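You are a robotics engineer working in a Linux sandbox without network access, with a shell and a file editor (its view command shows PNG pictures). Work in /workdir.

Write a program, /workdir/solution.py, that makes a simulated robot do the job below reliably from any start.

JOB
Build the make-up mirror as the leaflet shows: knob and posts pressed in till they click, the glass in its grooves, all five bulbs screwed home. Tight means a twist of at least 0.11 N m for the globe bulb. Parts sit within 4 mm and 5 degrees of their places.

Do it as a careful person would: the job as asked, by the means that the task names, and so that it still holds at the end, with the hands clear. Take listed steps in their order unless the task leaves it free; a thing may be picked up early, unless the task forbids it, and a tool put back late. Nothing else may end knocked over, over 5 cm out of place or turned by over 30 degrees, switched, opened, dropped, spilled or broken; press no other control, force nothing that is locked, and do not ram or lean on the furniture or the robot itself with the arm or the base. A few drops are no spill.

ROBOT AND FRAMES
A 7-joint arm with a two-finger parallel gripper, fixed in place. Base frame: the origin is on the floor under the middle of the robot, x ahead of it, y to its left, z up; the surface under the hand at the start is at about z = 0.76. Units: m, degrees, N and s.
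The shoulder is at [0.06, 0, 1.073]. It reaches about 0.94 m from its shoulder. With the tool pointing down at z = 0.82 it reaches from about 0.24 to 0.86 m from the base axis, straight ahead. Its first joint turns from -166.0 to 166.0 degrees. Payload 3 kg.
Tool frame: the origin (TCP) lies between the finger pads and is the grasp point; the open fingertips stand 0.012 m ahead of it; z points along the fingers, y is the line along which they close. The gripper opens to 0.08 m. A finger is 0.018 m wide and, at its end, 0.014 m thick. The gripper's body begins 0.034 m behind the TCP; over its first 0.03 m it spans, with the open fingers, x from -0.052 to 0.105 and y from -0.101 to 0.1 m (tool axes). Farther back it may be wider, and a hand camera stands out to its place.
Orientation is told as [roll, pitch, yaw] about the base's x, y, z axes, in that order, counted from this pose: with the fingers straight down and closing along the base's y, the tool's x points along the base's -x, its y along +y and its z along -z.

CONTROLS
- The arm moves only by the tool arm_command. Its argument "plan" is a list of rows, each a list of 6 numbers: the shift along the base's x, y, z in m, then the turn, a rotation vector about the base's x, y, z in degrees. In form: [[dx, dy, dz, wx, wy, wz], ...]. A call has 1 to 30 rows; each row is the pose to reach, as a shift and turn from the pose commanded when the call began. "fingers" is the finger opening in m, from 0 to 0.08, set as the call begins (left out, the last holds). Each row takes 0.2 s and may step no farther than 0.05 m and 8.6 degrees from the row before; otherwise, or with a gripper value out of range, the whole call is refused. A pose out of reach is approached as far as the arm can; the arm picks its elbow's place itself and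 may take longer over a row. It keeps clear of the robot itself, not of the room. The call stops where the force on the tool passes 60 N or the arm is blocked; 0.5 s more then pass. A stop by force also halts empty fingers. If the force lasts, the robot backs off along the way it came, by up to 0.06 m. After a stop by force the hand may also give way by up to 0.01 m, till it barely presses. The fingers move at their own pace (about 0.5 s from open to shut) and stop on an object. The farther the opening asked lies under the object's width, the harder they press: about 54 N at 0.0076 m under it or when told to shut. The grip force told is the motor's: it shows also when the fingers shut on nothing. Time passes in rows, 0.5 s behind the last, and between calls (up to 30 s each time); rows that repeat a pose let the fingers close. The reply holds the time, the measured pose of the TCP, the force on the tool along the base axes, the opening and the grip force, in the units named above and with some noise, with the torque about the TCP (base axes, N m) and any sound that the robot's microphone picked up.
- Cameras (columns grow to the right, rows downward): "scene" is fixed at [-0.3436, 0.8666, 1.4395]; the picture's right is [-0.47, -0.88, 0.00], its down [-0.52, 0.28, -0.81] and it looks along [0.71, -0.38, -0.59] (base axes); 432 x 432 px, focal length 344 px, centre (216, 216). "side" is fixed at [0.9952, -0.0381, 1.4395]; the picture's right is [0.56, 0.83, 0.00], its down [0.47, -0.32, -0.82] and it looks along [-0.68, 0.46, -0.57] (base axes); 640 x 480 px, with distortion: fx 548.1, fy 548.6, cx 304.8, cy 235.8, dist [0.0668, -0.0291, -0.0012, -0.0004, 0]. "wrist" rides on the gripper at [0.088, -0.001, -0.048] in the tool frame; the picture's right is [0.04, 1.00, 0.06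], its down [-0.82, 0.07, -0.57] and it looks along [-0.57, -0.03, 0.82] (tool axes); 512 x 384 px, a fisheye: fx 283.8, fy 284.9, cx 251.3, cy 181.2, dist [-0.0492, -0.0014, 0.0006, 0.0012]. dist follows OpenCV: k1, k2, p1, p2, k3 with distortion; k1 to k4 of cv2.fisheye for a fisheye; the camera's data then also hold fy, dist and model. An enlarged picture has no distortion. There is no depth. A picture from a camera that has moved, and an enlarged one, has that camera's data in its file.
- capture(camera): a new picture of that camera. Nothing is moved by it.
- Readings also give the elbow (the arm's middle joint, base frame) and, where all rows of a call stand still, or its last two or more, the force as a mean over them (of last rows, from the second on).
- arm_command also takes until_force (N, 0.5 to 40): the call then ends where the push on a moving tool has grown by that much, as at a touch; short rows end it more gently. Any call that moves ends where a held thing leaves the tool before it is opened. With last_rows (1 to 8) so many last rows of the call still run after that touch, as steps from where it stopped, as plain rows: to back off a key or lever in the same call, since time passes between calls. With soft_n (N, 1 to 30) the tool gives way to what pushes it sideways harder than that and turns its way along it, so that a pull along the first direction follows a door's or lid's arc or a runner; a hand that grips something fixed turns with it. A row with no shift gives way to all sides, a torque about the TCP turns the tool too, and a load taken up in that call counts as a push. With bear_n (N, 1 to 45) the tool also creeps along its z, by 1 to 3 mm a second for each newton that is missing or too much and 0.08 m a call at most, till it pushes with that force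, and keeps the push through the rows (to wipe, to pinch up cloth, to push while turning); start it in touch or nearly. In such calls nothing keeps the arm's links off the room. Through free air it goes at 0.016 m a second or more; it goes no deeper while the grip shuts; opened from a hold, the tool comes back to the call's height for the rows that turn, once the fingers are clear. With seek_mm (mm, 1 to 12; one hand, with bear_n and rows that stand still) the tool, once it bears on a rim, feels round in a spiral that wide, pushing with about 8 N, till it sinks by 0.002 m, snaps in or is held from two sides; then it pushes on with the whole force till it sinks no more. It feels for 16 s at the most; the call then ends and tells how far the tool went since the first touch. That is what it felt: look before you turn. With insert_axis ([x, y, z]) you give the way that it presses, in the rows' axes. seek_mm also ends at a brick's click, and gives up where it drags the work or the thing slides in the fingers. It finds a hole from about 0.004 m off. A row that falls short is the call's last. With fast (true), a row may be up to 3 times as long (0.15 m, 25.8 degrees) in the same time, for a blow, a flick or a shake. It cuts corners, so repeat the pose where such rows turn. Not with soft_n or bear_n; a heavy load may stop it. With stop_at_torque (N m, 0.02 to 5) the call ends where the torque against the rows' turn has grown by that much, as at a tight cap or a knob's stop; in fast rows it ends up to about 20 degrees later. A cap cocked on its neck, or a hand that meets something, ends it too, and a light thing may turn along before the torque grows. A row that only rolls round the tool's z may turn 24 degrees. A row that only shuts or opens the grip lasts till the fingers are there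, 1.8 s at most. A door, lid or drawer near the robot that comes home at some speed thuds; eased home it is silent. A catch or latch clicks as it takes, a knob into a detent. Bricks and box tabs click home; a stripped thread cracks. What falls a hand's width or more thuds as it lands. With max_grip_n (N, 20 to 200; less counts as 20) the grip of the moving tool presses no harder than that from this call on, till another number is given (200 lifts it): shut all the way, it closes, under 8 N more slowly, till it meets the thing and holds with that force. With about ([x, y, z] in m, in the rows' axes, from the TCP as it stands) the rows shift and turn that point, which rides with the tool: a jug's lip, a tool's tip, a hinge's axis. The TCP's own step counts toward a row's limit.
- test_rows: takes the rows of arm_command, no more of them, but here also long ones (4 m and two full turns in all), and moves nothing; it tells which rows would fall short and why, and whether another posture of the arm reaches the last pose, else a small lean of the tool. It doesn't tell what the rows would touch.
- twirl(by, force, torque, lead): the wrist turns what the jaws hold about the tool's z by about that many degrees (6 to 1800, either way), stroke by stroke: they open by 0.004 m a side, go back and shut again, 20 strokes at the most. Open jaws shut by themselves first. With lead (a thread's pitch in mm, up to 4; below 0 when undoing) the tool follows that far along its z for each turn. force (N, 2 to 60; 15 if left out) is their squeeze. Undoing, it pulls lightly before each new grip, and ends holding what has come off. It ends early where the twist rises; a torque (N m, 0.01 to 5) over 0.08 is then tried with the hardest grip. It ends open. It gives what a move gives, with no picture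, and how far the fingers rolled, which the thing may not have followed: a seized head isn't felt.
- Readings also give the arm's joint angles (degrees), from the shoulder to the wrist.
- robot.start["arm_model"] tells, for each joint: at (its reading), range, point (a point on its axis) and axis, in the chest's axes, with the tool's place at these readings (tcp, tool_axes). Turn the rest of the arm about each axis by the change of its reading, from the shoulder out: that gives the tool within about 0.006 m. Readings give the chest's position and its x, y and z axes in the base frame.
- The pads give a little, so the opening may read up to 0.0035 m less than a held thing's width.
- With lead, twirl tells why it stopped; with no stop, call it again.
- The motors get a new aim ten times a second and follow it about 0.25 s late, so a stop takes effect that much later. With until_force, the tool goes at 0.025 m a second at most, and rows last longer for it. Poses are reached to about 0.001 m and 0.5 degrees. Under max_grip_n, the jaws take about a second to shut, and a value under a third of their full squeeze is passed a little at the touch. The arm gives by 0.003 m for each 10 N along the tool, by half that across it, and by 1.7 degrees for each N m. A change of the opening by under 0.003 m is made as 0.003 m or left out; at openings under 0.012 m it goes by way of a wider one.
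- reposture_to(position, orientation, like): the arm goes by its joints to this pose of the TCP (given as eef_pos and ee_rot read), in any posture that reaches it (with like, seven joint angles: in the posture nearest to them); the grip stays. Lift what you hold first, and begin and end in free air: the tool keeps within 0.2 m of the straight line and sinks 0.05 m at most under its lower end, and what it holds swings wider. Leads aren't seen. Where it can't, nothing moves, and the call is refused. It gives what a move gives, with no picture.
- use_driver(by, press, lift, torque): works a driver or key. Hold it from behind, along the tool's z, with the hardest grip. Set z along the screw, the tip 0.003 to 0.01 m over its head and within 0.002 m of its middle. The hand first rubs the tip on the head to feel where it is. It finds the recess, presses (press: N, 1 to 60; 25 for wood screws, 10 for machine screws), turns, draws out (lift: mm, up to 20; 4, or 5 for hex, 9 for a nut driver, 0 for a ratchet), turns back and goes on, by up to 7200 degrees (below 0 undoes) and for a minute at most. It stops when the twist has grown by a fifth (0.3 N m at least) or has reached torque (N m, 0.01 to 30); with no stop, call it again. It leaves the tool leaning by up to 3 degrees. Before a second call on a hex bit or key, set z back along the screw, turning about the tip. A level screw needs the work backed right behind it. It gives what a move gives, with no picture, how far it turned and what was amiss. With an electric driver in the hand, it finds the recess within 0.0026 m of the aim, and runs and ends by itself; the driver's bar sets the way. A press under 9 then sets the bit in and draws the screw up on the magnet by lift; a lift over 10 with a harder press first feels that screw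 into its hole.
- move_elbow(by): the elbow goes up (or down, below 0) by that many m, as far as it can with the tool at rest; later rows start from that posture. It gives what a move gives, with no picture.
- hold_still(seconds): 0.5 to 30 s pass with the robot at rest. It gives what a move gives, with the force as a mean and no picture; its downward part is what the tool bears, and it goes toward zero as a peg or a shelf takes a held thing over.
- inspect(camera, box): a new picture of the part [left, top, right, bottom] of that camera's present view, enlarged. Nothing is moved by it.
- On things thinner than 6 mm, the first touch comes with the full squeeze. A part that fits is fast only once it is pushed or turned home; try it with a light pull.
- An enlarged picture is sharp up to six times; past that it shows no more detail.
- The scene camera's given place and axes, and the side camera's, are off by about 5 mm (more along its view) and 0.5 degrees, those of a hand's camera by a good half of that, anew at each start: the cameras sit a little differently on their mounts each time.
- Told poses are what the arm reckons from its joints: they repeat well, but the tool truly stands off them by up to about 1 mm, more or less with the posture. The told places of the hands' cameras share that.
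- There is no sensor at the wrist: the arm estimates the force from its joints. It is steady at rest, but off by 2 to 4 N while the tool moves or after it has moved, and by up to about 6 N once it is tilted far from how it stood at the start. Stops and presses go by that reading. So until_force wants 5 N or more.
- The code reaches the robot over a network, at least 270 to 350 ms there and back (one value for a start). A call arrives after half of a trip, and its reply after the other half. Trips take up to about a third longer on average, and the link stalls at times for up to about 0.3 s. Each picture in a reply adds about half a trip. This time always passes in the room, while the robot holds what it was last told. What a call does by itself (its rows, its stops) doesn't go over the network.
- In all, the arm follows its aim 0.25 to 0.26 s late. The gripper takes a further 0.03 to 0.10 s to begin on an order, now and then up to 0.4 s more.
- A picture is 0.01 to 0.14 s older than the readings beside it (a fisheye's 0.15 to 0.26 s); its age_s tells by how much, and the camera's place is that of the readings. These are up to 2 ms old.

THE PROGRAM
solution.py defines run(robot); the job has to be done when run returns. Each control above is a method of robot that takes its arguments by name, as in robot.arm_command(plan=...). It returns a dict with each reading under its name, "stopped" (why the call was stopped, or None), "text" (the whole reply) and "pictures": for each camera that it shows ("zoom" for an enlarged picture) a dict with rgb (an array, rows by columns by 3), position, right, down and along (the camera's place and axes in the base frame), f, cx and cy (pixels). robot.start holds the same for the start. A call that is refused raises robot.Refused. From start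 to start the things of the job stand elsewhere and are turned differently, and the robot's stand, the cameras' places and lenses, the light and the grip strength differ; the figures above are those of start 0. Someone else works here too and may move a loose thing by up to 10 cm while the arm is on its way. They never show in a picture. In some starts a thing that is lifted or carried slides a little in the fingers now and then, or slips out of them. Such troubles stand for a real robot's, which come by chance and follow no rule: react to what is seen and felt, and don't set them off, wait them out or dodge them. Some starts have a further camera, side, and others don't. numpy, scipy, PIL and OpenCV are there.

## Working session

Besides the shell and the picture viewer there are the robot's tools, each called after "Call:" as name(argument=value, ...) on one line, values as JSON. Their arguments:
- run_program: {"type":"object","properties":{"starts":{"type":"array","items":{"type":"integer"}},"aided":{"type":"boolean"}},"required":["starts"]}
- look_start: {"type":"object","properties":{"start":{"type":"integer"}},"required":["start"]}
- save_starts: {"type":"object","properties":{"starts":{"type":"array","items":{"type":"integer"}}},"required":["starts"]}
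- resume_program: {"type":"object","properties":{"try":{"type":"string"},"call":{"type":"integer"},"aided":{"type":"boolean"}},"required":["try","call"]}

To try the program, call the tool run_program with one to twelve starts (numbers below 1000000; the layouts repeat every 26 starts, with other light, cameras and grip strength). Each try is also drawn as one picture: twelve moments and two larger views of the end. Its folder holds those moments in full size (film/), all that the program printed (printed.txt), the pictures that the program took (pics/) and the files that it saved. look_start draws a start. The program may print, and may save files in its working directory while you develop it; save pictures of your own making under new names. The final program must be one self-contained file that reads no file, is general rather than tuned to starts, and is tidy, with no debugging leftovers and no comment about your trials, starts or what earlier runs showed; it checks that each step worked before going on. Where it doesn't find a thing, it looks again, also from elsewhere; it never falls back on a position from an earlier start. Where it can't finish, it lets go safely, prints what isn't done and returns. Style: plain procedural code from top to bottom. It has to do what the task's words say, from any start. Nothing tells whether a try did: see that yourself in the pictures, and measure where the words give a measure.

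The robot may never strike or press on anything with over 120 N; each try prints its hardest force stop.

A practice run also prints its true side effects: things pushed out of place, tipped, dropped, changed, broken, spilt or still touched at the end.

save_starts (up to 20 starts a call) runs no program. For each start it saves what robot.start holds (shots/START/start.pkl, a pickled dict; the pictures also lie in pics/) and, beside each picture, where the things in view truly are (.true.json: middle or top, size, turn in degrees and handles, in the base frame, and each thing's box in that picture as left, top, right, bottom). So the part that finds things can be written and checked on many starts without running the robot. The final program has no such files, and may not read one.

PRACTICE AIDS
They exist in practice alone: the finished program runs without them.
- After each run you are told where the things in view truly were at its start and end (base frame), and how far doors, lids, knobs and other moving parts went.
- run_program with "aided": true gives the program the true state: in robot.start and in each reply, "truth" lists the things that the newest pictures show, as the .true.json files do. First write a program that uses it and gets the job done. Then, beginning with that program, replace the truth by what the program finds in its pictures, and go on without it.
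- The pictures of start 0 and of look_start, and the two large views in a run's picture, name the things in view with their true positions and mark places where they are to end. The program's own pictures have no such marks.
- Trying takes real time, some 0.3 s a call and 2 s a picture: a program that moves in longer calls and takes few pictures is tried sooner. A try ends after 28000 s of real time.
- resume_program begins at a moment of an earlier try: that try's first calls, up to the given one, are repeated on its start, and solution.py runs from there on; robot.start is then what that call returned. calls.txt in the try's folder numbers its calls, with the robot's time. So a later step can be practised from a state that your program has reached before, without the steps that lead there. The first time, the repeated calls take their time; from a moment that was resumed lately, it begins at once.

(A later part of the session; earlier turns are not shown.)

```bash
cd /workdir && cat src/e_fit.py src/f_move.py src/g_find.py
```

```text
# ------------------------------------------------------------------ fitting drawings to pictures

def edges_in(view, drawing, pose, screens):
    edges = drawing((eye_of(view)[0] - pose[0]) @ pose[1] / (KIT['scale'] * MM))
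    points, ways = on_part(pose, edges[:, :3]), edges[:, 3:] @ pose[1].T
    seen = in_sight(view, points, screens)
    return points[seen], ways[seen]


def search_edges(view, points, ways, reach):
    """Looks across each edge, reach mm to either side, for the nearest clear one in the picture.

    Gives the directions of the search, the offsets found and a pixel's size in mm, and how
    clear each find is, from 0 to 1.
    """
    sides = unit(np.cross(ways, points - eye_of(view)[0]))
    pixels = project(view, points)
    along = unit(project(view, points + 0.1 * MM * ways) - pixels)
    across = along[:, ::-1] * [-1, 1]
    gain = ((project(view, points + MM * sides) - pixels) * across).sum(1)
    span = np.maximum(reach * np.abs(gain), 2.0)
    count = int(min(50, np.ceil(2 * np.median(span))))
    shares = np.linspace(-1, 1, 2 * count + 1)
    spots = pixels[:, None] + (shares * span[:, None])[..., None] * across[:, None]
    stride = np.maximum(0.8, span / count)[:, None]
    step = sum(sign * sample(view['tone'], spots + (stride * (sign * across + k * along))[:, None],
                             cv2.INTER_CUBIC) for sign in (-1, 1) for k in (-2, 0, 2))
    step = np.linalg.norm(step, axis=2) / 3
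    before, here, after = step[:, :-2], step[:, 1:-1], step[:, 2:]
    merit = ((here >= before) & (here > after)) * here / (here + 1) * np.exp(-shares[1:-1] ** 2)
    best = np.arange(len(points)), merit.argmax(1)
    finer = 0.5 * (before - after)[best] / np.minimum((before + after - 2 * here)[best], -1e-6)
    offsets = (shares[1:-1][best[1]] + np.clip(finer, -1, 1) / count) * span / gain
    return sides, offsets, 1 / np.abs(gain), (merit[best] > 0) * np.clip((here[best] - 0.25) / 0.6, 0, 1)


def fit(views, drawing, pose, play, reaches=(3, 2, 1.5, 1, 0.7, 0.5), pivot=None, screens=(),
        calibrate=False):
    """Moves a drawing onto its edges in the pictures. Gives its pose and the share that matches.

    play tells how far it may shift (mm) and turn (degrees) along the pivot's axes. With
    calibrate, the kit's size and the error of the camera's mount are found as well.
    """
    centre, axes = pivot or (pose[0], LEVEL)
    play = np.r_[play, calibrate * np.array([0.03, 3, 3, 3, 0.3, 0.3, 0.3])] + 1e-9
    moved = np.r_[np.zeros(7), calibrate * ARM['mount']] / play
    match = 0.0
    for reach in reaches:
        rows = []
        for view in views:
            points, ways = edges_in(view, drawing, pose, screens)
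            if len(points) < 8:
                continue
            sides, offsets, grain, clear = search_edges(view, points, ways, reach)
            eye, eye_axes = eye_of(view)
            rows.append(np.c_[sides @ axes, np.radians(np.cross(points - centre, sides)) @ axes / MM,
                              (sides * (points - pose[0])).sum(1) / MM, -sides @ eye_axes,
                              -np.radians(np.cross(points - eye, sides)) @ eye_axes / MM,
                              offsets, grain, clear])
        if not rows:
            return pose, 0.0
        rows = np.vstack(rows)
        effect, (offsets, grain, clear) = rows[:, :13] * play, rows[:, 13:].T
        change = np.zeros(13)
        for _ in range(6):
            miss = (effect @ change - offsets) / (0.3 * np.maximum(reach, 1.5 * grain))
            weighted = effect.T * clear / (1 + miss ** 2) / (0.25 + grain ** 2)
            change = np.linalg.solve(weighted @ effect + np.eye(13), weighted @ offsets - moved)
        match = np.mean(clear * np.exp(-((effect @ change - offsets) / (0.3 + 0.6 * grain)) ** 2))
        moved += change
        change *= play
        spin = turn(axes @ change[3:6])
        pose = centre + spin @ (pose[0] - centre) + axes @ change[:3] * MM, spin @ pose[1]
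        centre = centre + axes @ change[:3] * MM
        KIT['scale'] *= 1 + change[6]
        ARM['mount'] = ARM['mount'] + change[7:]
    return pose, float(match)


def best_of(finds):
    return max(finds, key=lambda found: found[1])


def ranked(views, drawing, finds, screens):
    """The finds by how many edges match beyond chance, so that none wins by hiding its edges."""
    counts = [sum(len(edges_in(view, drawing, pose, screens)[0]) for view in views) for pose, _ in finds]
    return [finds[k] for k in np.argsort([(0.35 - found[1]) * count for found, count in zip(finds, counts)])]
# ------------------------------------------------------------------ keeping clear

def obstacles(*skipped):
    skins = [on_part(pose, skin_of(kind_of(name))) for name, pose in PLACE.items()
             if name not in (ARM['held'], *skipped)]
    return cKDTree(np.vstack([KIT['room'], *skins]))


def box_gaps(points, middles, halves):
    """For each box, the distance to the nearest point; below zero where one lies inside."""
    if not len(points):
        return np.full(len(middles), np.inf)
    over = np.abs(points[:, None] - middles) - halves
    return (np.linalg.norm(np.maximum(over, 0), axis=2) + np.minimum(over.max(2), 0)).min(0)


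def beside_board(points):
    """How far points lie outside the board's outline, in mm."""
    local = (points - PLACE['board'][0]) @ PLACE['board'][1] / (KIT['scale'] * MM)
    return (np.abs(local[..., :2]) - BOARD[:2]).max(-1)


def floor_at(point):
    return PLACE['board'][0][2] - BOARD[2] * MM * (beside_board(point) > 0)


def leeway(poses, widths, around, laden=False):
    """For each tool pose the room that is left, in mm; a joint near its limit counts alike."""
    angles, slack = postures(poses)
    joints, spins, tcp, tool = linkage(angles)
    forearm = joints[:, 3] - joints[:, 5]
    balls = [(tcp - 0.13 * tool[:, :, 2], 58), (tcp - 0.21 * tool[:, :, 2], 62),
             (joints[:, 5] + 0.06 * spins[:, 5], 62), (joints[:, 5] - 0.06 * spins[:, 5], 62),
             (joints[:, 5], 66), (joints[:, 5] + forearm / 3, 85), (joints[:, 5] + forearm / 1.5, 85)]
    room = np.min([around.query(middle, distance_upper_bound=0.15)[0] / MM - radius
                   for middle, radius in balls], axis=0)
    room = np.minimum(room, np.minimum(2 * slack - 6, 30))
    for index in np.flatnonzero(room > 0):
        position, axes = poses[index]
        middles, halves = hand_blocks(np.broadcast_to(widths, len(poses))[index]).swapaxes(0, 1)
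        spare = np.where(np.arange(len(middles)) < 6, 0, 4)
        lowest = (position[2] - floor_at(position)) / MM + middles @ axes[2] - halves @ np.abs(axes[2])
        points = (around.data - position) @ axes / MM
        points = points[(np.abs(points - [30, 0, -48]) < [120, 133, 90]).all(1)]
        by_fingers = points[(np.abs(points[:, 0]) < 40) & (np.abs(points[:, 1]) < 80)]
        gaps = np.r_[box_gaps(by_fingers, middles[:6], halves[:6]),
                     box_gaps(points[points[:, 2] < -5], middles[6:], halves[6:])]
        room[index] = min(room[index], (gaps - spare).min(), 3 * (lowest - 2 * spare - 0.7).min())
        if laden:
            middle, box_axes, half = box_of(ARM['held'], compose(poses[index], ARM['grip']))
            room[index] = min(room[index], box_gaps((around.data - middle) @ box_axes, [0], [half])[0] / MM)
    return room


def travel(goal):
    """Goes to a pose in free air, straight or over the things in between."""
    start, around, laden = ARM['aim'], obstacles(), bool(ARM['held'])
    wanted = min(25, leeway([start, goal], ARM['width'], around, laden).min() - 1)
    routes = []
    for height in (None, 0.2, 0.26, 0.32, 0.38, 0.44):
        if height is None and length((goal[0] - start[0])[:2]) > 0.12:
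            continue
        stops = [start, goal]
        if height:
            rises = [PLACE['board'][0][2] + height - end[0][2] for end in stops]
            stops[1:1] = [within_reach(shifted(end, rise * EZ))
                          for end, rise in zip(stops, rises) if rise > 0.01]
        legs = list(zip(stops, stops[1:]))
        checked = [pose for leg in legs for pose in path(*leg, 0.015, eased=False)]
        routes.append((leeway(checked, ARM['width'], around, laden).min(), legs))
        if routes[-1][0] >= wanted:
            break
    room, legs = max(routes, key=lambda route: route[0])
    if room < wanted: print('   travel: room %.1f wanted %.1f' % (room, wanted))  #D
    if room < min(wanted, 2):
        raise RuntimeError('there is no clear way')
    for _, stop in legs:
        if not glide(stop):
            raise RuntimeError('the arm was stopped on its way')
        raise_elbow()


def go_and_see(name, points, axes, distance):
    """Brings the camera to where it sees these points of a part, with the tool's axes and the
    distance as near to the given ones as it can."""
    points = np.reshape(points, (-1, 3))
    middle, screens = points.mean(0), screens_but(name)
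    upright = turn(swing(axes[:, 2], -EZ)) @ axes
    outward = turn(20 * np.cross(-EZ, unit(middle - ARM['shoulder'])))
    poses, costs = [], []
    for number, gaze in enumerate([[0, -32, 0], [0, -16, 0], *([aside, -30, 0] for aside in (15, -15, 38, -38))]):
        for yaw, farther in grid(range(-180, 180, 20), [0, 0.05, 0.1, 0.17]).reshape(-1, 2):
            sight, turned = ARM['camera'][0] + (distance + farther) * turn(gaze)[:, 2], turn(yaw * EZ)
            for rank, tool in enumerate((turned @ axes, turned @ upright, outward @ turned @ upright)):
                poses.append((middle - tool @ sight, tool))
                hidden = 1 - in_sight(view_from(poses[-1]), points, screens).mean()
                costs.append(abs(yaw) / 40 + farther * 25 + (number > 0) * 0.4 + rank * 0.7 + 8 * hidden)
    around = obstacles()
    for batch in np.array_split(np.argsort(costs), 18):
        for index, room in zip(batch, leeway([poses[k] for k in batch], ARM['width'], around,
                                             bool(ARM['held']))):
            if room > 15:
                return travel(poses[index])
    raise RuntimeError(f'there is no place to see the {name} from')
# ------------------------------------------------------------------ finding things

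def tealness(rgb):
    red, green, blue = np.moveaxis(rgb.astype(np.float32), -1, 0)
    return (np.minimum(green, 1.15 * blue) - red) / (green + red + 20)


def rough_board(views):
    """Where the teal board lies, with its y away from the robot, or None."""
    step = 8 * MM
    ground = grid(np.arange(-0.6, 1.3, step), np.arange(-1.3, 1.3, step), [TABLE_HEIGHT])[:, :, 0]
    teal = np.zeros(ground.shape[:2], np.float32)
    for view in views:
        shade = np.clip(sample(tealness(view['rgb']), project(view, ground)), -0.1, 0.1)
        teal += shade * in_sight(view, ground) / 0.1
    spots = grid(np.arange(-58, 59), np.arange(-58, 59), [0])[:, :, 0] * step / MM
    within_reach = np.linalg.norm(ground[..., :2], axis=-1) < 0.9
    found = []
    for yaw in range(0, 180, 2):
        outside = (np.abs(spots @ turn(yaw * EZ))[..., :2] - BOARD[:2]).max(-1)
        inner, outer = (outside < 0) & (outside > -40), (outside > 0) & (outside < 40)
        match = cv2.filter2D(teal, -1, inner / inner.sum() - outer / outer.sum()) * within_reach
        found.append((match.max(), yaw, ground.reshape(-1, 3)[match.argmax()]))
    match, yaw, middle = max(found)
    away = turn(yaw * EZ)[:, 1] @ middle > 0
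    return (middle, turn((yaw if away else yaw - 180) * EZ)) if match > 0.7 else None


def look_for_board():
    """Finds the board in the fixed cameras' pictures, or else by looking round with the hand."""
    views = [wide_view(camera) for camera in ARM['robot'].start['pictures']]
    here = ARM['aim']
    for yaw in (30, 60, 0, -40, -80, 0):
        board = rough_board(views)
        if board:
            PLACE['board'] = board
            return
        if not glide(spun(shifted(here, (TABLE_HEIGHT + 0.4 - here[0][2]) * EZ), yaw, ARM['shoulder']), 0.02):
            break
        views.append(wide_view())
    raise LookupError('the work board is not to be seen')


def edge_map(views, points, screens):
    """The edges that the pictures show on a level plane: two layers for the run of the level
    ones, and one for those that stand upright."""
    total, weights = 0, 0.7
    for view in views:
        steep = unit(eye_of(view)[0] - points)[..., 2]
        tables = (project(view, points), in_sight(view, points, screens) * np.clip(steep, 0, 1) ** 2,
                  unit(np.dstack(np.gradient(steep))))
        pixels, weight, rays = (cv2.resize(table.astype(np.float32), None, fx=5, fy=5) for table in tables)
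        tone = cv2.GaussianBlur(sample(view['tone'], pixels), (0, 0), 0.7)
        slope = cv2.Sobel(tone, -1, 0, 1, scale=0.25) + 1j * cv2.Sobel(tone, -1, 1, 0, scale=0.25)
        run = -(slope ** 2).sum(2)
        run *= weight / (np.abs(run) + 0.3)
        upright = run * (rays[..., 0] - 1j * rays[..., 1]) ** 2
        total, weights = total + np.array([run.real, run.imag, upright.real]), weights + weight
    return ndimage.gaussian_filter(total / weights, (0, 0.8, 0.8))


def candidates(views, drawing, area, half_size, yaws, count, screens=()):
    """The upright poses in a level area at which a drawing matches best."""
    step, scale = 1.5 * MM, KIT['scale'] * MM
    ground = grid(*(np.arange(-n, n + 1) for n in np.round(np.divide(half_size, 5 * step))), [0])
    ground = area[0] + 5 * step * ground[:, :, 0] @ area[1].T
    level, upright = drawing(np.array([0.01, 0.01, 1e4])), drawing(np.array([500, 500, 1e4]))
    level, upright = level[np.abs(level[:, 5]) < 0.1], upright[np.abs(upright[:, 5]) > 0.9]
    # An edge that runs on beyond the part's ends belongs to something else and counts against it.
    beyond = np.ptp(level[:, 0]) * np.eye(6)[0]
    votes = np.r_[np.repeat([-0.5, 1, -0.5], len(level)), np.ones(len(upright))]
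    level = np.vstack([level - beyond, level, level + beyond])
    edges = np.vstack([level, upright])
    layers = np.r_[(level[:, 2].max() - level[:, 2]) // 8, -1 - upright[:, 2] // 40]
    maps = {layer: edge_map(views, ground + edges[layers == layer, 2].mean() * scale * EZ, screens)
            for layer in set(layers)}
    if len(upright):
        maps[-1] = np.mean([maps.pop(layer) for layer in set(layers[layers < 0])], axis=0)
    best, best_yaw = -1, 0
    for yaw in yaws:
        cells = np.round(edges[:, :3] @ turn(yaw * EZ).T * scale / step).astype(int)[:, :2]
        doubled, half = np.radians(2 * (heading(edges[:, 3:]) + yaw)), np.abs(cells).max(0)
        runs, match = [votes * np.cos(doubled), votes * np.sin(doubled), votes], 0
        for layer, channel in [(layer, k) for layer in maps for k in ((2,) if layer < 0 else (0, 1))]:
            stencil, chosen = np.zeros(2 * half + 1), np.maximum(layers, -1) == layer
            np.add.at(stencil, tuple((cells + half)[chosen].T), runs[channel][chosen])
            match = match + cv2.filter2D(maps[layer][channel], -1, stencil)
        best, best_yaw = np.maximum(best, match), np.where(match > best, yaw, best_yaw)
    peaks = np.argwhere(best == ndimage.maximum_filter(best, 9))
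    peaks = peaks[np.argsort(-best[tuple(peaks.T)])[:count]]
    return [compose(area, (np.r_[peak - (np.array(best.shape) - 1) / 2, 0] * step,
                           turn(best_yaw[tuple(peak)] * EZ))) for peak in peaks]


def surface_points(views):
    """Points on patterned surfaces, from pictures that were taken close to each other."""
    eye, axes = eye_of(views[0])
    spread = grid(np.linspace(-0.66, 0.66, 80), np.linspace(-0.86, 0.86, 104))[..., ::-1]
    angle = np.linalg.norm(spread, axis=-1, keepdims=True)
    rays = np.dstack([spread * np.sinc(angle / np.pi), np.cos(angle)]) @ axes.T
    patterns = [view['tone'] - cv2.GaussianBlur(view['tone'], (0, 0), 4) for view in views]
    nearness, costs = np.linspace(0.05, 4.5, 110), []
    for near in nearness:
        first, *others = (sample(pattern, cv2.resize(project(view, eye + rays / near), None, fx=4, fy=4))
                          for view, pattern in zip(views, patterns))
        costs.append(cv2.blur(sum((other - first) ** 2 for other in others).sum(2), (8, 8))[2::4, 2::4])
    costs = np.array(costs)
    best = costs.argmin(0)
    rival = np.where(np.abs(np.arange(len(costs))[:, None, None] - best) > 4, costs, np.inf).min(0)
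    contrast = cv2.blur(sum(slope ** 2 for slope in np.gradient(first, axis=(0, 1))).sum(2), (4, 4))[2::4, 2::4]
    sure = (rival > 2 * costs.min(0) + 0.02) & (contrast > 0.2 * ndimage.maximum_filter(contrast, 5))
    agree = sum(np.roll(sure, step, (0, 1)) & (np.abs(np.roll(best, step, (0, 1)) - best) <= 1)
                for step in grid(range(-1, 2), range(-1, 2)).reshape(-1, 2).astype(int))
    return (eye + rays / nearness[best][..., None])[sure & (agree >= 3)]


def colour_at(views, point, screens):
    colours = [sample(view['rgb'], project(view, point)[None, None])[0, 0]
               for view in views if in_sight(view, point, screens)]
    return np.median(colours, axis=0) if len(colours) > 1 else np.zeros(3)


def right_colour(kind, views, pose, screens):
    """Bulbs are white; the knob and the posts are brass."""
    red, green, blue = colour_at(views, box_of(kind, pose)[0], screens)
    if kind == 'bulb':
        return min(red, green, blue) > max(40, 0.68 * max(red, green, blue))
    return kind not in ('knob', 'post') or red > 1.3 * blue


def aim_bulb(views, middle, screens):
    """A bulb's pose round its globe's middle."""
    poses = [(middle, turn(yaw * EZ) @ turn(tilt * EY)) for yaw in range(0, 360, 15) for tilt in (70, 90)]
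    if middle[2] - PLACE['board'][0][2] > 28 * MM:
        poses.append((middle, LEVEL))
    for reaches, kept in (((3, 2), 5), ((2, 1.5, 1), 1)):
        finds = [fit(views, bulb_edges, pose, [0.5, 0.5, 0.5, 8, 8, 12], reaches, screens=screens)
                 for pose in poses]
        poses = [pose for pose, _ in ranked(views, bulb_edges, finds, screens)[:kept]]
    return poses[0]


def find_parts(views, kind, count):
    """The poses of so many parts of a kind on and round the board, or of fewer."""
    yaws = {'glass': range(180), 'rail': range(180), 'post': range(0, 180, 10)}.get(kind, [0])
    drawing, heights, play = DRAWINGS[kind], [0], [4, 4, 0.5, 0, 0, 5]
    if kind == 'bulb':
        drawing, heights, play = globe_edges, [12, 19, 30, 40], [5, 5, 8, 0, 0, 0]
    screens, finds = screens_but(), []
    for height in heights:
        area = on_part(PLACE['board'], [50, 30, height]), PLACE['board'][1]
        for pose in candidates(views, drawing, area, (0.6, 0.33), yaws, 24, screens):
            turns = (0, 90) if kind == 'post' else (0,)
            finds += [fit(views, drawing, spun(pose, yaw), play, (4, 3, 2, 1.5), screens=screens)
                      for yaw in turns]
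    poses = []
    for pose, match in sorted(finds, key=lambda found: -found[1]):
        apart = all(length(pose[0] - other[0]) > 0.025 for other in poses)
        if apart and len(poses) <= count and right_colour(kind, views, pose, screens): print('%s%.2f' % (kind[0] if len(poses) < count else '/', match), end=' ')  #D
        if apart and len(poses) == count and right_colour(kind, views, pose, screens): break  #D
        if len(poses) < count and match > 0.36 and apart and right_colour(kind, views, pose, screens):
            poses.append(aim_bulb(views, pose[0], screens) if kind == 'bulb' else pose)
    return poses


def move_mirror(pose):
    """Takes a new pose of the base, and moves all the fitted parts with it."""
    change = compose(pose, inverse(PLACE['base']))
    for part in KIT['fitted']:
        PLACE[part] = compose(change, PLACE[part])


def find_base(views):
    """Finds the mirror base and with it the board's height, the kit's size and the mount."""
    finds = []
    for height in range(-14, 23, 6):
        area = shifted(PLACE['board'], height * MM * EZ)
        for pose in candidates(views, base_edges, area, (0.36, 0.27), range(-44, 45, 2), 2):
            pose, match = fit(views, base_edges, pose, [10, 10, 10, 0, 0, 3], (6, 5, 4, 3, 2, 2, 1.5),
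                              calibrate=True)
            finds.append(((pose, KIT['scale'], ARM['mount']), match))
            KIT['scale'], ARM['mount'] = 1.0, np.zeros(6)
    found, match = best_of(finds)
    print('   base %.2f' % match, found[1:])  #D
    if match < 0.4:
        raise LookupError('the mirror base is not to be seen')
    PLACE['base'], KIT['scale'], ARM['mount'] = found


def find_mirror(views):
    """Finds the base again, with all that is fitted to it."""
    pose, match = best_of(
        fit(views, base_edges, pose, [5, 5, 0, 0, 0, 3], (4, 3, 2, 1.5, 1))
        for pose in candidates(views, base_edges, PLACE['base'], (0.3, 0.25), range(-88, 89, 2), 6))
    print('   mirror', loc(pose), '%.2f' % match)  #D
    if match < 0.3:
        raise LookupError('the mirror is not to be seen')
    move_mirror(pose)


def find_board(views):
    rough = np.r_[PLACE['board'][0][:2], PLACE['base'][0][2]], PLACE['board'][1]
    PLACE['board'] = best_of(fit(views, board_edges, (on_part(rough, [*shift, 0]), rough[1]),
                                 [20, 20, 0, 0, 0, 3], (16, 12, 8, 5, 3, 2))
                             for shift in grid([-15, 0, 15], [-8, 8]).reshape(-1, 2))[0]


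def calibrate(wide_views):
    """Measures the base closely from all sides, with the hand tilted each way."""
    base, views = PLACE['base'], []
    middle, yaw = on_part(base, BASE[2] * EZ), heading(base[1][:, 1])
    for about, pitch, roll in ((175, 30, 0), (90, 10, 0), (0, 10, -28), (0, -18, 0), (0, 10, 28), (-70, 10, 0)):
        go_and_see('base', on_part(base, [*HOLES, SHAFT]), tool_axes(yaw + about, pitch, roll), 0.28)
        views.append(close_view(middle, 0.14))
    before = KIT['scale'], ARM['mount']
    pose, match = fit(views + wide_views, base_edges, base, [10, 10, 10, 0, 0, 3],
                      (4, 3, 2, 2, 1.5, 1, 1, 0.7, 0.5), screens=screens_but('base'), calibrate=True)
    print('   calibrate %.2f' % match, KIT['scale'], ARM['mount'], pose[0] * 1000)  #D
    if match < 0.45:
        KIT['scale'], ARM['mount'] = before
        raise RuntimeError('the mirror base could not be measured')
    PLACE['base'], KIT['measured'] = pose, True


def map_room(sets):
    """Notes the surfaces off the board; what rises out of the pictures is taken to go on upward."""
    points = np.vstack([surface_points(views) for views in sets])
    points = points[cKDTree(points).query(points, 5)[1]].mean(1)
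    heights, beside = (points[:, 2] - PLACE['board'][0][2]) / MM, beside_board(points)
    chosen = (heights > 12) & (beside > 12) & (beside < 350)
    tall = points[chosen & (heights > 240)][::3]
    KIT['room'] = np.vstack([points[chosen], *(tall + 0.03 * k * EZ for k in range(1, 8))])


def scan_table(offset):
    """Pictures of the work from its front, in sets of three for depth, and from its back."""
    board, sets, views = PLACE['board'], [], []
    yaw, height = heading(board[1][:, 1]), 360 if ARM['held'] else 310
    for x in (400, 180, -40, -260):
        station = within_reach((on_part(board, [x + offset, -175, height]), tool_axes(yaw, -10)))
        travel(station)
        sets.append([wide_view()])
        for shift in ([-20, 0, 45], [-50, 0, 0]):
            glide(shifted(station, board[1] @ shift * MM))
            sets[-1].append(wide_view())
    map_room(sets)
    for x in (-270, -100, 70, 240, 410):
        stations = [within_reach((on_part(board, [x + offset, y, height]), tool_axes(yaw + 180, 15)))
                    for y in (60, 30, 0, -40, -80)]
        travel(stations[np.argmax(np.minimum(leeway(stations, ARM['width'], obstacles()), 17))])
        views.append(wide_view())
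    return sets, [views[0] for views in sets] + views


def find_loose_parts(views):
    loose = [name for name in PARTS if name not in KIT['fitted'] and name != ARM['held']]
    for name in loose:
        PLACE.pop(name, None)
    for kind in ('glass', 'rail', 'post', 'bulb', 'knob'):
        names = [name for name in loose if kind_of(name) == kind]
        if names:
            PLACE.update(zip(names, find_parts(views, kind, len(names))))


def survey():
    """Looks over the whole table, each time from slightly other places, and notes all parts."""
    KIT.update(surveys=KIT['surveys'] + 1, surveyed=False)
    if not KIT['measured']:
        look_for_board()
    sets, views = scan_table((-50, 0, 50)[KIT['surveys'] % 3])
    if KIT['measured']:
        find_mirror(views)
    else:
        find_base(views)
        find_board(views)
        for names in (['glass'], ['post 1', 'post 2']):
            PLACE.update(zip(names, find_parts(views, kind_of(names[0]), len(names))))
        calibrate(views)
    find_board(views)
    find_loose_parts(views)
    map_room(sets)
    parts = np.vstack([on_part(pose, skin_of(kind_of(name))) for name, pose in PLACE.items()])
    KIT['room'] = KIT['room'][cKDTree(parts).query(KIT['room'])[0] > 18 * MM]
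    missed, KIT['missing'] = KIT['missing'], [name for name in PARTS if name not in PLACE]
    if len(KIT['missing']) > len(missed):
        raise LookupError('not to be seen: ' + ', '.join(KIT['missing']))
    KIT['surveyed'] = True
```

```bash
cd /workdir && cat src/h_hand.py src/i_room.py
```

```text
# ------------------------------------------------------------------ measuring parts closely

# For each kind, the middles (x toward the camera) and radii of the pictures that it is measured in.
SPOTS = {'base': [(BASE[2] * EZ, 135)], 'knob': [(9 * EZ, 32)], 'post': [(145 * EZ, 30), (40 * EZ, 50)],
         'glass': [(80 * EZ, 120), ([80, 0, 105], 28), ([85, 0, 10], 28)],
         'rail': [(25 * EZ, 140), ([60, 0, 25], 40)], 'bulb': [(-8 * EZ, 48)]}


def pictures_of(name, pose):
    side = [np.sign((compose(ARM['pose'], ARM['camera'])[0] - pose[0]) @ pose[1][:, 0]), 1, 1]
    return [close_view(on_part(pose, np.multiply(middle, side)), radius * MM)
            for middle, radius in SPOTS[kind_of(name)]]


def refit(name, views, pose, play, pivot=None):
    """Fits a part from starting poses within its play, and again round the best while that gains."""
    screens, drawing = screens_but(name), DRAWINGS[kind_of(name)]
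    if name == ARM['held'] and kind_of(name) == 'post':
        drawing = held_post_edges
    hinge = compose(inverse(pose), pivot or (pose[0], LEVEL))
    nudges = [np.zeros(6)] + [size * step for step in np.diag(play) if step.max() >= 1
                              for size in (-2.2, -0.9, 0.9, 2.2)]
    for _ in range(4):
        finds = []
        for nudge in nudges:
            moved = compose(compose(pose, hinge), (nudge[:3] * MM, turn(nudge[3:])))
            found, match = fit(views, drawing, compose(moved, inverse(hinge)), play, pivot=moved, screens=screens)
            finds.append((found, match - 0.015 * nudge.any()))
        pose, match = ranked(views, drawing, finds, screens)[0]
        if match < finds[0][1] + 0.03:
            break
    show(name, views, (pose, match), drawing)  #D
    return pose, match


def locate(name, views):
    """Measures a loose part near where it was last seen; the last picture has to bear it out."""
    kind, screens = kind_of(name), screens_but(name)
    play = {'bulb': [3, 3, 2, 6, 6, 8], 'knob': [3, 3, 0.5, 0, 0, 0],
            'post': [2, 2, 1, 0.7, 0.7, 4]}.get(kind, [3, 3, 0.5, 0, 0, 1.5])
    pivot = None
    if kind == 'glass' and KIT['clipped']:  # it may lean in its clips
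        play[3], pivot = 2.5, (on_part(PLACE[name], GLASS[2] * EZ), PLACE[name][1])
    pose = best_of(refit(name, views, spun(PLACE[name], yaw), play, pivot)
                   for yaw in ((0, 90) if kind == 'post' else (0,)))[0]
    match = fit(views[-1:], DRAWINGS[kind], pose, [0.5] * 6, (1, 0.7), screens=screens)[1]
    print('   locate', name, loc(pose), 'change', loc(pose, PLACE[name]), '%.2f' % match)  #D
    if match < 0.35:
        raise LookupError(f'the {kind} is not where it was')
    PLACE[name] = pose


def face(name, axes):
    """Brings the camera to where it sees the whole of a part."""
    kind = kind_of(name)
    set_fingers(0.08)
    go_and_see(name, on_part(PLACE[name], skin_of(kind)[::17]), axes, 0.15 + SPOTS[kind][0][1] * MM)


def look_in_hand():
    """Measures how the held part sits between the fingers, where it may have slid."""
    name, pose = ARM['held'], compose(ARM['pose'], ARM['grip'])
    views = pictures_of(name, pose)
    for view in views:
        view['screens'].pop()
    play = {'bulb': [2, 0.4, 2, 4, 5, 4],
            'glass': [1, 0.4, 0.3, 0.5, 1, 0.5]}.get(kind_of(name), [2, 0.4, 2, 0.5, 2, 0.5])
    found, match = refit(name, views, pose, play, ARM['pose'])
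    if match < 0.7:
        wider = refit(name, views, pose, np.multiply(play, [2, 1, 2.5, 1, 2, 1]), ARM['pose'])
        found, match = best_of([(found, match + 0.03), wider])
    print('   in hand', name, loc(found, pose), '%.2f' % match, vs_truth(name, found))  #D
    if match < 0.25:
        raise RuntimeError(f'the {kind_of(name)} is not to be seen in the fingers')
    ARM['grip'] = compose(inverse(ARM['pose']), found)


# ------------------------------------------------------------------ choosing grips
# A grasp is a pose of the tool at a part; a grip is the part's pose in the tool's frame.

# For each kind: how high it is gripped, what the fingers open beyond its width and how deep it goes
# into its seat (mm), the squeeze and the hardest push (N), and the turns after which it is the same.
HANDLING = {
    'knob': dict(grip=16.0, extra=12, depth=11.45, squeeze=200, push=52, twins=range(0, 360, 15)),
    'post': dict(grip=141.0, extra=18, depth=20.7, squeeze=200, push=52, twins=(0, 180)),
    'glass': dict(grip=109.0, extra=20, depth=134.3, squeeze=200, push=0, twins=(0, 180)),
    'rail': dict(grip=14.5, extra=12, depth=11.1, squeeze=200, push=15, twins=(0, 180)),
    'bulb': dict(grip=4.0, extra=10, depth=7.5, squeeze=25, push=0, twins=range(0, 360, 15))}


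def span_of(name, grip):
    """From where to where a part reaches between the pads."""
    points = on_part(grip, skin_of(kind_of(name)))
    across = points[np.abs(points[:, [0, 2]]).max(1) < 10 * MM, 1]
    return np.array([across.min(initial=0), across.max(initial=0)])


def opening_for(name, grip):
    return min(np.ptp(span_of(name, grip)) + HANDLING[kind_of(name)]['extra'] * MM, 0.08)


def backed(tool, distance):
    return shifted(tool, -distance * tool[1][:, 2])


def bulb_grasps(bulb):
    """Across the globe, best with the cap toward the camera; or else from end to end."""
    grasps = []
    for yaw, pitch, roll in grid(range(0, 360, 10), range(-30, 51, 10), range(-20, 21, 10)).reshape(-1, 3):
        tool = bulb[0], tool_axes(yaw + heading(bulb[1][:, 2]), pitch, roll)
        cap, cost = -bulb[1][:, 2] @ tool[1], (pitch / 35) ** 2 + (roll / 25) ** 2
        if abs(cap[1]) < 0.62 and cap[2] > -0.75:
            cost += length(swing(cap, turn(15 * EY)[:, 2])) / 25 + 5 * abs(cap[1]) + 5 * (cap[0] < -0.1)
            grasps += [(cost + short / 2.5, backed(tool, short * MM)) for short in (0, 3, 6)]
        elif abs(cap[1]) > 0.93 and cap[2] < 0.33:
            tool = shifted(tool, 10.3 * MM * np.sign(cap[1]) * tool[1][:, 1])
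            grasps.append((cost + 8 + 30 * (1 - abs(cap[1])), tool))
    return grasps


def grasps_of(name):
    """The grasps of a part, each with a cost for how awkward it is."""
    kind, part = kind_of(name), PLACE[name]
    if kind == 'bulb':
        return bulb_grasps(part)
    yaws = range(0, 360, {'knob': 15, 'post': 90}.get(kind, 180))
    shifts, grasps = {'glass': [-9], 'rail': [0, -28, 28, -52, 52]}.get(kind, [0]), []
    for yaw, pitch, shift in grid(yaws, range(-80, 81, 5), shifts).reshape(-1, 3):
        point = HANDLING[kind]['grip'] * EZ + shift * turn(yaw * EZ)[:, 0]
        grasps.append((abs(pitch) / 12 + abs(shift) / 30,
                       (on_part(part, point), part[1] @ tool_axes(yaw, pitch))))
    return grasps


def tightness(tools, widths, around, rise):
    """A cost for how tight it is at these poses, and behind and above them."""
    widths = np.broadcast_to(widths, len(tools))
    room = leeway(tools, widths, around)
    for others in ([backed(tool, 0.02) for tool in tools], [backed(tool, 0.04) for tool in tools],
                   [shifted(tool, rise * EZ) for tool in tools]):
        left = np.flatnonzero(room > 1)
        if len(left):
            room[left] = np.minimum(room[left], leeway([others[k] for k in left], widths[left], around))
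    return np.where(room > 1, 14 / np.maximum(room, 1), np.inf)


def best_twin(name, seat, grip, around):
    """Which way round to put a part into its seat, held like that: the cost and its pose."""
    how = HANDLING[kind_of(name)]
    seats = [spun(seat, yaw) for yaw in how['twins']]
    tools = [compose(pose, inverse(grip)) for pose in seats]
    costs = tightness(tools, opening_for(name, grip), around, (how['depth'] + 15) * MM)
    angles, slack = postures(tools)
    costs += np.abs(angles[:, 6] + 10) / 300 + 10 / np.maximum(slack, 1)
    return costs.min(), seats[costs.argmin()]


def best_grasp(name, seat):
    """The grasp that suits both the place where a part lies and its seat: its cost and pose."""
    grasps = sorted(grasps_of(name), key=lambda grasp: grasp[0])
    around, best, at_seat = obstacles(name), (np.inf, None), {}
    for first in range(0, len(grasps), 60):
        costs, tools = zip(*grasps[first:first + 60])
        if costs[0] + 3 > best[0]:
            break
        grips = [compose(inverse(tool), PLACE[name]) for tool in tools]
        costs = costs + tightness(tools, [opening_for(name, grip) for grip in grips], around, 0.04)
        for index in np.argsort(costs):
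            if costs[index] + 0.7 < best[0]:
                hold = first + index
                if kind_of(name) in ('knob', 'bulb'):  # round: only the hand's lean counts
                    hold = tuple(np.round(12 * grips[index][1] @ seat[1][2]))
                if hold not in at_seat:
                    at_seat[hold] = best_twin(name, seat, grips[index], around)[0]
                if costs[index] + at_seat[hold] < best[0]:
                    best = costs[index] + at_seat[hold], tools[index]
    return best


def grasp_for(name, seat):
    cost, grasp = best_grasp(name, seat)
    if grasp is None:
        raise RuntimeError(f'there is no room to grip the {kind_of(name)}')
    print('   grasp', name, '%.1f' % cost, loc((grasp[0], grasp[1] @ TOOL_DOWN)))  #D
    return grasp


def way_into(seat):
    cost, pose = best_twin(ARM['held'], seat, ARM['grip'], obstacles())
    if cost == np.inf:
        raise RuntimeError(f"there is no room to put the {kind_of(ARM['held'])} down")
    return pose


# ------------------------------------------------------------------ handling

def check_hold():
    if ARM['width'] < 0.3 * ARM['gripped']:
        raise LookupError(f"the {kind_of(ARM['held'])} has slipped out of the fingers")


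def take_hold(name, seat):
    """Looks at a part twice on the way in and grips it."""
    kind = kind_of(name)
    face(name, turn(40 * EZ) @ grasp_for(name, seat)[1])
    views = pictures_of(name, PLACE[name])
    locate(name, views)
    for _ in range(3):
        planned = grasp_for(name, seat)
        grip = compose(inverse(planned), PLACE[name])
        set_fingers(opening_for(name, grip))
        travel(backed(planned, 0.04))
        views.append(close_view(planned[0], min(SPOTS[kind][0][1] * MM, 0.06)))
        locate(name, views)
        grasp = compose(PLACE[name], inverse(grip))
        if kind == 'bulb':
            turned = length(swing(planned[1] @ grip[1][:, 2], PLACE[name][1][:, 2]))
            grasp = PLACE[name][0] - planned[1] @ grip[0], planned[1]
        else:
            turned = length(turn_of(grasp[1] @ planned[1].T))
        if length(grasp[0] - planned[0]) < 2 * MM and turned < 6:
            break
    if creep(backed(grasp, 0.025)):
        creep(grasp)
    if length(ARM['pose'][0] - grasp[0]) > 2 * MM:
        raise RuntimeError(f'the fingers met something beside the {kind}')
    set_fingers(0, HANDLING[kind]['squeeze'])
    print('   gripped %.1f of %.1f' % (ARM['width'] * 1000, np.ptp(span_of(name, grip)) * 1000), 'off', (ARM['pose'][0] - grasp[0]) * 1000, ARM['force'])  #D
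    if abs(ARM['width'] + MM - np.ptp(span_of(name, grip))) > 3.5 * MM or ARM['width'] < MM:
        raise RuntimeError(f'the fingers missed the {kind}')
    ARM.update(held=name, grip=compose(inverse(ARM['pose']), PLACE[name]), gripped=ARM['width'])


def pull_up(height):
    """Raises the held part, too gently to lift the board. Tells whether it came along."""
    goal = shifted(ARM['aim'], height * EZ)
    came = creep(goal, 1.5 * MM, 8) or creep(goal, 1.5 * MM, 8)
    check_hold()
    return came


def let_go():
    name, ARM['held'] = ARM['held'], None
    PLACE[name] = compose(ARM['pose'], ARM['grip'])
    if name == 'glass':  # it settles between the fingers before they leave it
        set_fingers(ARM['width'] + 3.2 * MM)
        follow([ARM['aim']] * 10)
    set_fingers(opening_for(name, ARM['grip']))
    glide(backed(ARM['aim'], 0.045), 0.012)


def pick_up(name, seat):
    """Grips a part and lifts it. Tells whether it came; if not, it is left where it is."""
    take_hold(name, seat)
    if pull_up(0.024):
        glide(shifted(ARM['aim'], 0.016 * EZ), 0.01)
        return True
    creep(compose(PLACE[name], inverse(ARM['grip'])), 1.5 * MM)
    let_go()
    return False


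def gap_to(seat):
    return (compose(ARM['pose'], ARM['grip'])[0] - seat[0])[2] / MM


def hover_over(seat, depth):
    """Brings the held part over a seat and measures it there. Gives its pose in that seat."""
    seat = way_into(seat)
    travel(compose(shifted(seat, (depth + 0.015) * EZ), inverse(ARM['grip'])))
    look_in_hand()
    return seat


def lower_into(seat, depth):
    """Lowers the held part till it rests in its seat, and feels for the way in where it meets the rim."""
    tool, ARM['heard'] = compose(seat, inverse(ARM['grip'])), ''
    glide(shifted(tool, (depth + 0.010) * EZ), 0.01)
    creep(shifted(tool, (depth + 0.003) * EZ))
    miss = (compose(ARM['pose'], ARM['grip'])[0] - seat[0]) * [1, 1, 0]
    snap_shot('hover')  #D
    if depth and not creep(shifted(tool, (depth - 0.005) * EZ - 0.5 * miss), 0.002):
        check_hold()
        print('   on the rim at %.1f' % gap_to(seat))  #D
        note(ARM['robot'].arm_command(plan=[[0] * 6] * 3, bear_n=10, seek_mm=3, insert_axis=[0, 0, -1]))
        print('   sought', loc(compose(ARM['pose'], ARM['grip']), seat))  #D
    if gap_to(seat) < 12 or creep(shifted(ARM['aim'], -(gap_to(seat) - 3) * MM * EZ)):
        creep(shifted(ARM['aim'], -(gap_to(seat) + 6) * MM * EZ), 0.002)
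    check_hold()
    print('   lowered', ARM['held'], 'miss', miss * 1000, loc(compose(ARM['pose'], ARM['grip']), seat), ARM['force'], ARM['heard'])  #D
    snap_shot('lowered')  #D
    if abs(gap_to(seat)) > (8 if ARM['held'] == 'glass' else 4) and 'snap' not in ARM['heard']:
        raise RuntimeError(f"the {kind_of(ARM['held'])} did not go all the way down")


def feel_into(seat, depth):
    """Lowers the held bulb into its socket, lightly, as a push could lever the rail off its posts.
    Where it meets the rim, it tries again a little to each side."""
    tool = compose(seat, inverse(ARM['grip']))
    sides = turn(heading(tool[1][:, 1]) * EZ)[:, :2] * MM
    for aside in ((0, 0), (0, 1.5), (0, -1.5), (1.5, 0), (-1.5, 0), (0, 3), (0, -3)):
        aim = shifted(tool, sides @ aside)
        glide(shifted(aim, (depth + 0.003) * EZ), 0.005)
        miss = (ARM['pose'][0] - aim[0]) * [1, 1, 0]
        creep(shifted(aim, -0.5 * miss), 1.5 * MM)
        check_hold()
        print('   felt', aside, loc(compose(ARM['pose'], ARM['grip']), seat), ARM['force'])  #D
        if gap_to(seat) < 3.3:
            return
    raise RuntimeError('the bulb did not go into its socket')


def press(limit):
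    """Pushes straight down, harder and harder, till a click or till the limit in N."""
    start = ARM['pose']
    for _ in range(16):
        if 'snap' in ARM['heard'] or ARM['force'][2] > limit:
            break
        drift = (ARM['pose'][0] - start[0]) * [1, 1, 0]
        twist = turn_of(ARM['pose'][1] @ start[1].T)
        follow([(ARM['aim'][0] - 3 * MM * EZ - drift, turn(-twist) @ ARM['aim'][1])] * 3)
        if start[0][2] - ARM['pose'][0][2] > 4 * MM:
            break
    print('   pressed', (ARM['pose'][0] - start[0]) * 1000, ARM['force'], ARM['heard'])  #D
    follow([ARM['pose']] * 2)
# ------------------------------------------------------------------ making room

def free_spot(name):
    """A pose in which a part can rest on the front of the board, well away from all else."""
    kind, board = kind_of(name), PLACE['board']
    spots = on_part(board, grid(range(-300, 301, 15), range(-125, -50, 10), [0]).reshape(-1, 3))
    span = np.linspace(-1, 1, 9)[:, None] * box_of(name, board)[2][0] * board[1][:, 0]
    parts = np.array([pose[0] for other, pose in PLACE.items() if other not in (name, 'board')])
    bare, apart = (cKDTree(points[:, :2]).query((spots[:, None] + span)[..., :2])[0].min(1)
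                   for points in (obstacles(name).data, parts))
    spot = spots[np.argmax(np.minimum(bare, 0.4 * apart))]
    if kind != 'bulb':
        return spot, board[1]
    axes = PLACE[name][1]
    lying = turn(heading(axes[:, 2]) * EZ) @ turn(71 * EY)[:, 2]
    return spot + GLOBE * KIT['scale'] * MM * EZ, turn(swing(axes[:, 2], lying)) @ axes


def loose_parts(kind=''):
    return [name for name in PARTS if name.startswith(kind) and name in PLACE and name not in KIT['fitted']]


def clipped_spot():
    """A pose of the glass in one or both of its clips, away from a loose knob, or None."""
    board, around, best = PLACE['board'], obstacles('glass', 'board'), (None, -1)
    for shift in (0, -50, 50, -90, 90, 120):
        spot = on_part(board, CLIPS + shift * EX), board[1]
        skin = on_part(spot, skin_of('glass'))
        apart = min([0.07] + [cKDTree(skin).query(PLACE[name][0])[0] for name in loose_parts('knob')])
        if around.query(skin)[0].min() > 9 * MM:
            best = best_of([best, (spot, apart - abs(shift) * MM / 10)])
    return best[0]


def see_clips(spot):
    """Measures the clips. Gives the held glass's pose in them, corrected."""
    clips = on_part(PLACE['board'], CLIPS), PLACE['board'][1]
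    tops = on_part(clips, [[-56, 0, 23], [56, 0, 23]])
    go_and_see('clips', tops, way_into(spot)[1] @ ARM['grip'][1].T, 0.24)
    pose, match = refit('clips', [close_view(top, 0.035) for top in tops], clips, [3, 3, 0.3, 0, 0, 1.5])
    print('   clips', loc(pose, clips), '%.2f' % match)  #D
    if match < 0.3:
        raise LookupError('the clips are not where they were')
    return compose(pose, compose(inverse(clips), spot))


def set_aside(name):
    """Puts a part down on a free spot; the glass, which topples easily, goes into its clips."""
    in_clips = name == 'glass' and (ARM['held'] or not KIT['clipped']) and clipped_spot()
    spot, depth = (in_clips, 22 * KIT['scale'] * MM) if in_clips else (free_spot(name), 0)
    print('   setting aside', name, loc(PLACE[name]), 'to', loc(spot))  #D
    if not ARM['held'] and not pick_up(name, spot):
        raise RuntimeError(f'the {kind_of(name)} is stuck')
    lower_into(hover_over(see_clips(spot) if in_clips else spot, depth), depth)
    let_go()
    KIT['clipped'] |= bool(in_clips)
    locate(name, pictures_of(name, PLACE[name]))
    checkpoint(name + ' aside')  #D


def rock_post():
    """Rocks the gripped post about its foot under a light pull. Tells whether it came out."""
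    tool, post = ARM['pose'], compose(ARM['pose'], ARM['grip'])
    foot, shares = on_part(post, 7 * EZ), (1 - np.cos(np.linspace(0, np.pi, 31)[1:])) / 2
    for sway in (angle * post[1][:, 1] for angle in (22, -22, 16, -16, 11, -11)):
        spins = [turn(share * sway) for share in shares[9::5]]
        poses = [(foot + spin @ (tool[0] - foot), spin @ tool[1]) for spin in spins]
        if leeway(poses, ARM['width'], obstacles()).min() > 2:
            break
    else:
        return False
    print('   rocking', sway)  #D
    for sign in (1, -1) * 4:
        rows = [[0, 0, 0, *(sign * share * sway).tolist()] for share in shares]
        about = ARM['aim'][1] @ tool[1].T @ (foot - tool[0])
        note(ARM['robot'].arm_command(plan=rows, about=about.tolist(), bear_n=8, insert_axis=[0, 0, 1]))
        check_hold()
        if ARM['pose'][0][2] > tool[0][2] + 0.03:
            return True
    return False


def work_loose(name, seat):
    """Walks a wedged post out of its holder. That jolts the board, so the glass is clipped first."""
    if kind_of(name) != 'post':
        raise RuntimeError(f'the {kind_of(name)} is stuck')
    if loose_parts('glass') and not KIT['clipped']:
        set_aside('glass')
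    KIT['surveyed'] = False
    for _ in range(10):
        take_hold(name, seat)
        free = rock_post()
        look_in_hand()
        if free:
            return
        let_go()
    raise RuntimeError('the post is stuck in its holder')


def cost_with(changes, name, seat):
    """What a part's best grasp would cost if some parts were in other places."""
    before = dict(PLACE)
    PLACE.update(changes)
    cost = best_grasp(name, seat)[0]
    PLACE.clear()
    PLACE.update(before)
    return cost


def make_room(name, seat):
    """Lays a part more handily, or else takes a neighbour out of its way."""
    spot, gone = free_spot(name), {}
    if cost_with({}, name, spot) + cost_with({name: spot}, name, seat) < np.inf:
        return set_aside(name)
    for other in sorted(loose_parts(), key=lambda other: length(PLACE[other][0] - PLACE[name][0]))[1:]:
        if cost_with({}, other, free_spot(other)) < np.inf:
            gone[other] = shifted(PLACE[other], -EZ)
            if min(cost_with(gone, name, goal) for goal in (seat, spot)) < np.inf:
                return set_aside(other)
    raise RuntimeError(f'there is no room to grip the {kind_of(name)}')


def clear_back():
    """Fetches the bulbs that the finished mirror would shut in."""
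    built = dict(zip(PARTS[:5], (seat_at(point) for points in SEATS.values() for point in points)))
    for name in loose_parts('bulb'):
        later = cost_with(built, name, free_spot(name))
        if later > 15 and later > cost_with({}, name, free_spot(name)) + 4:
            set_aside(name)
```

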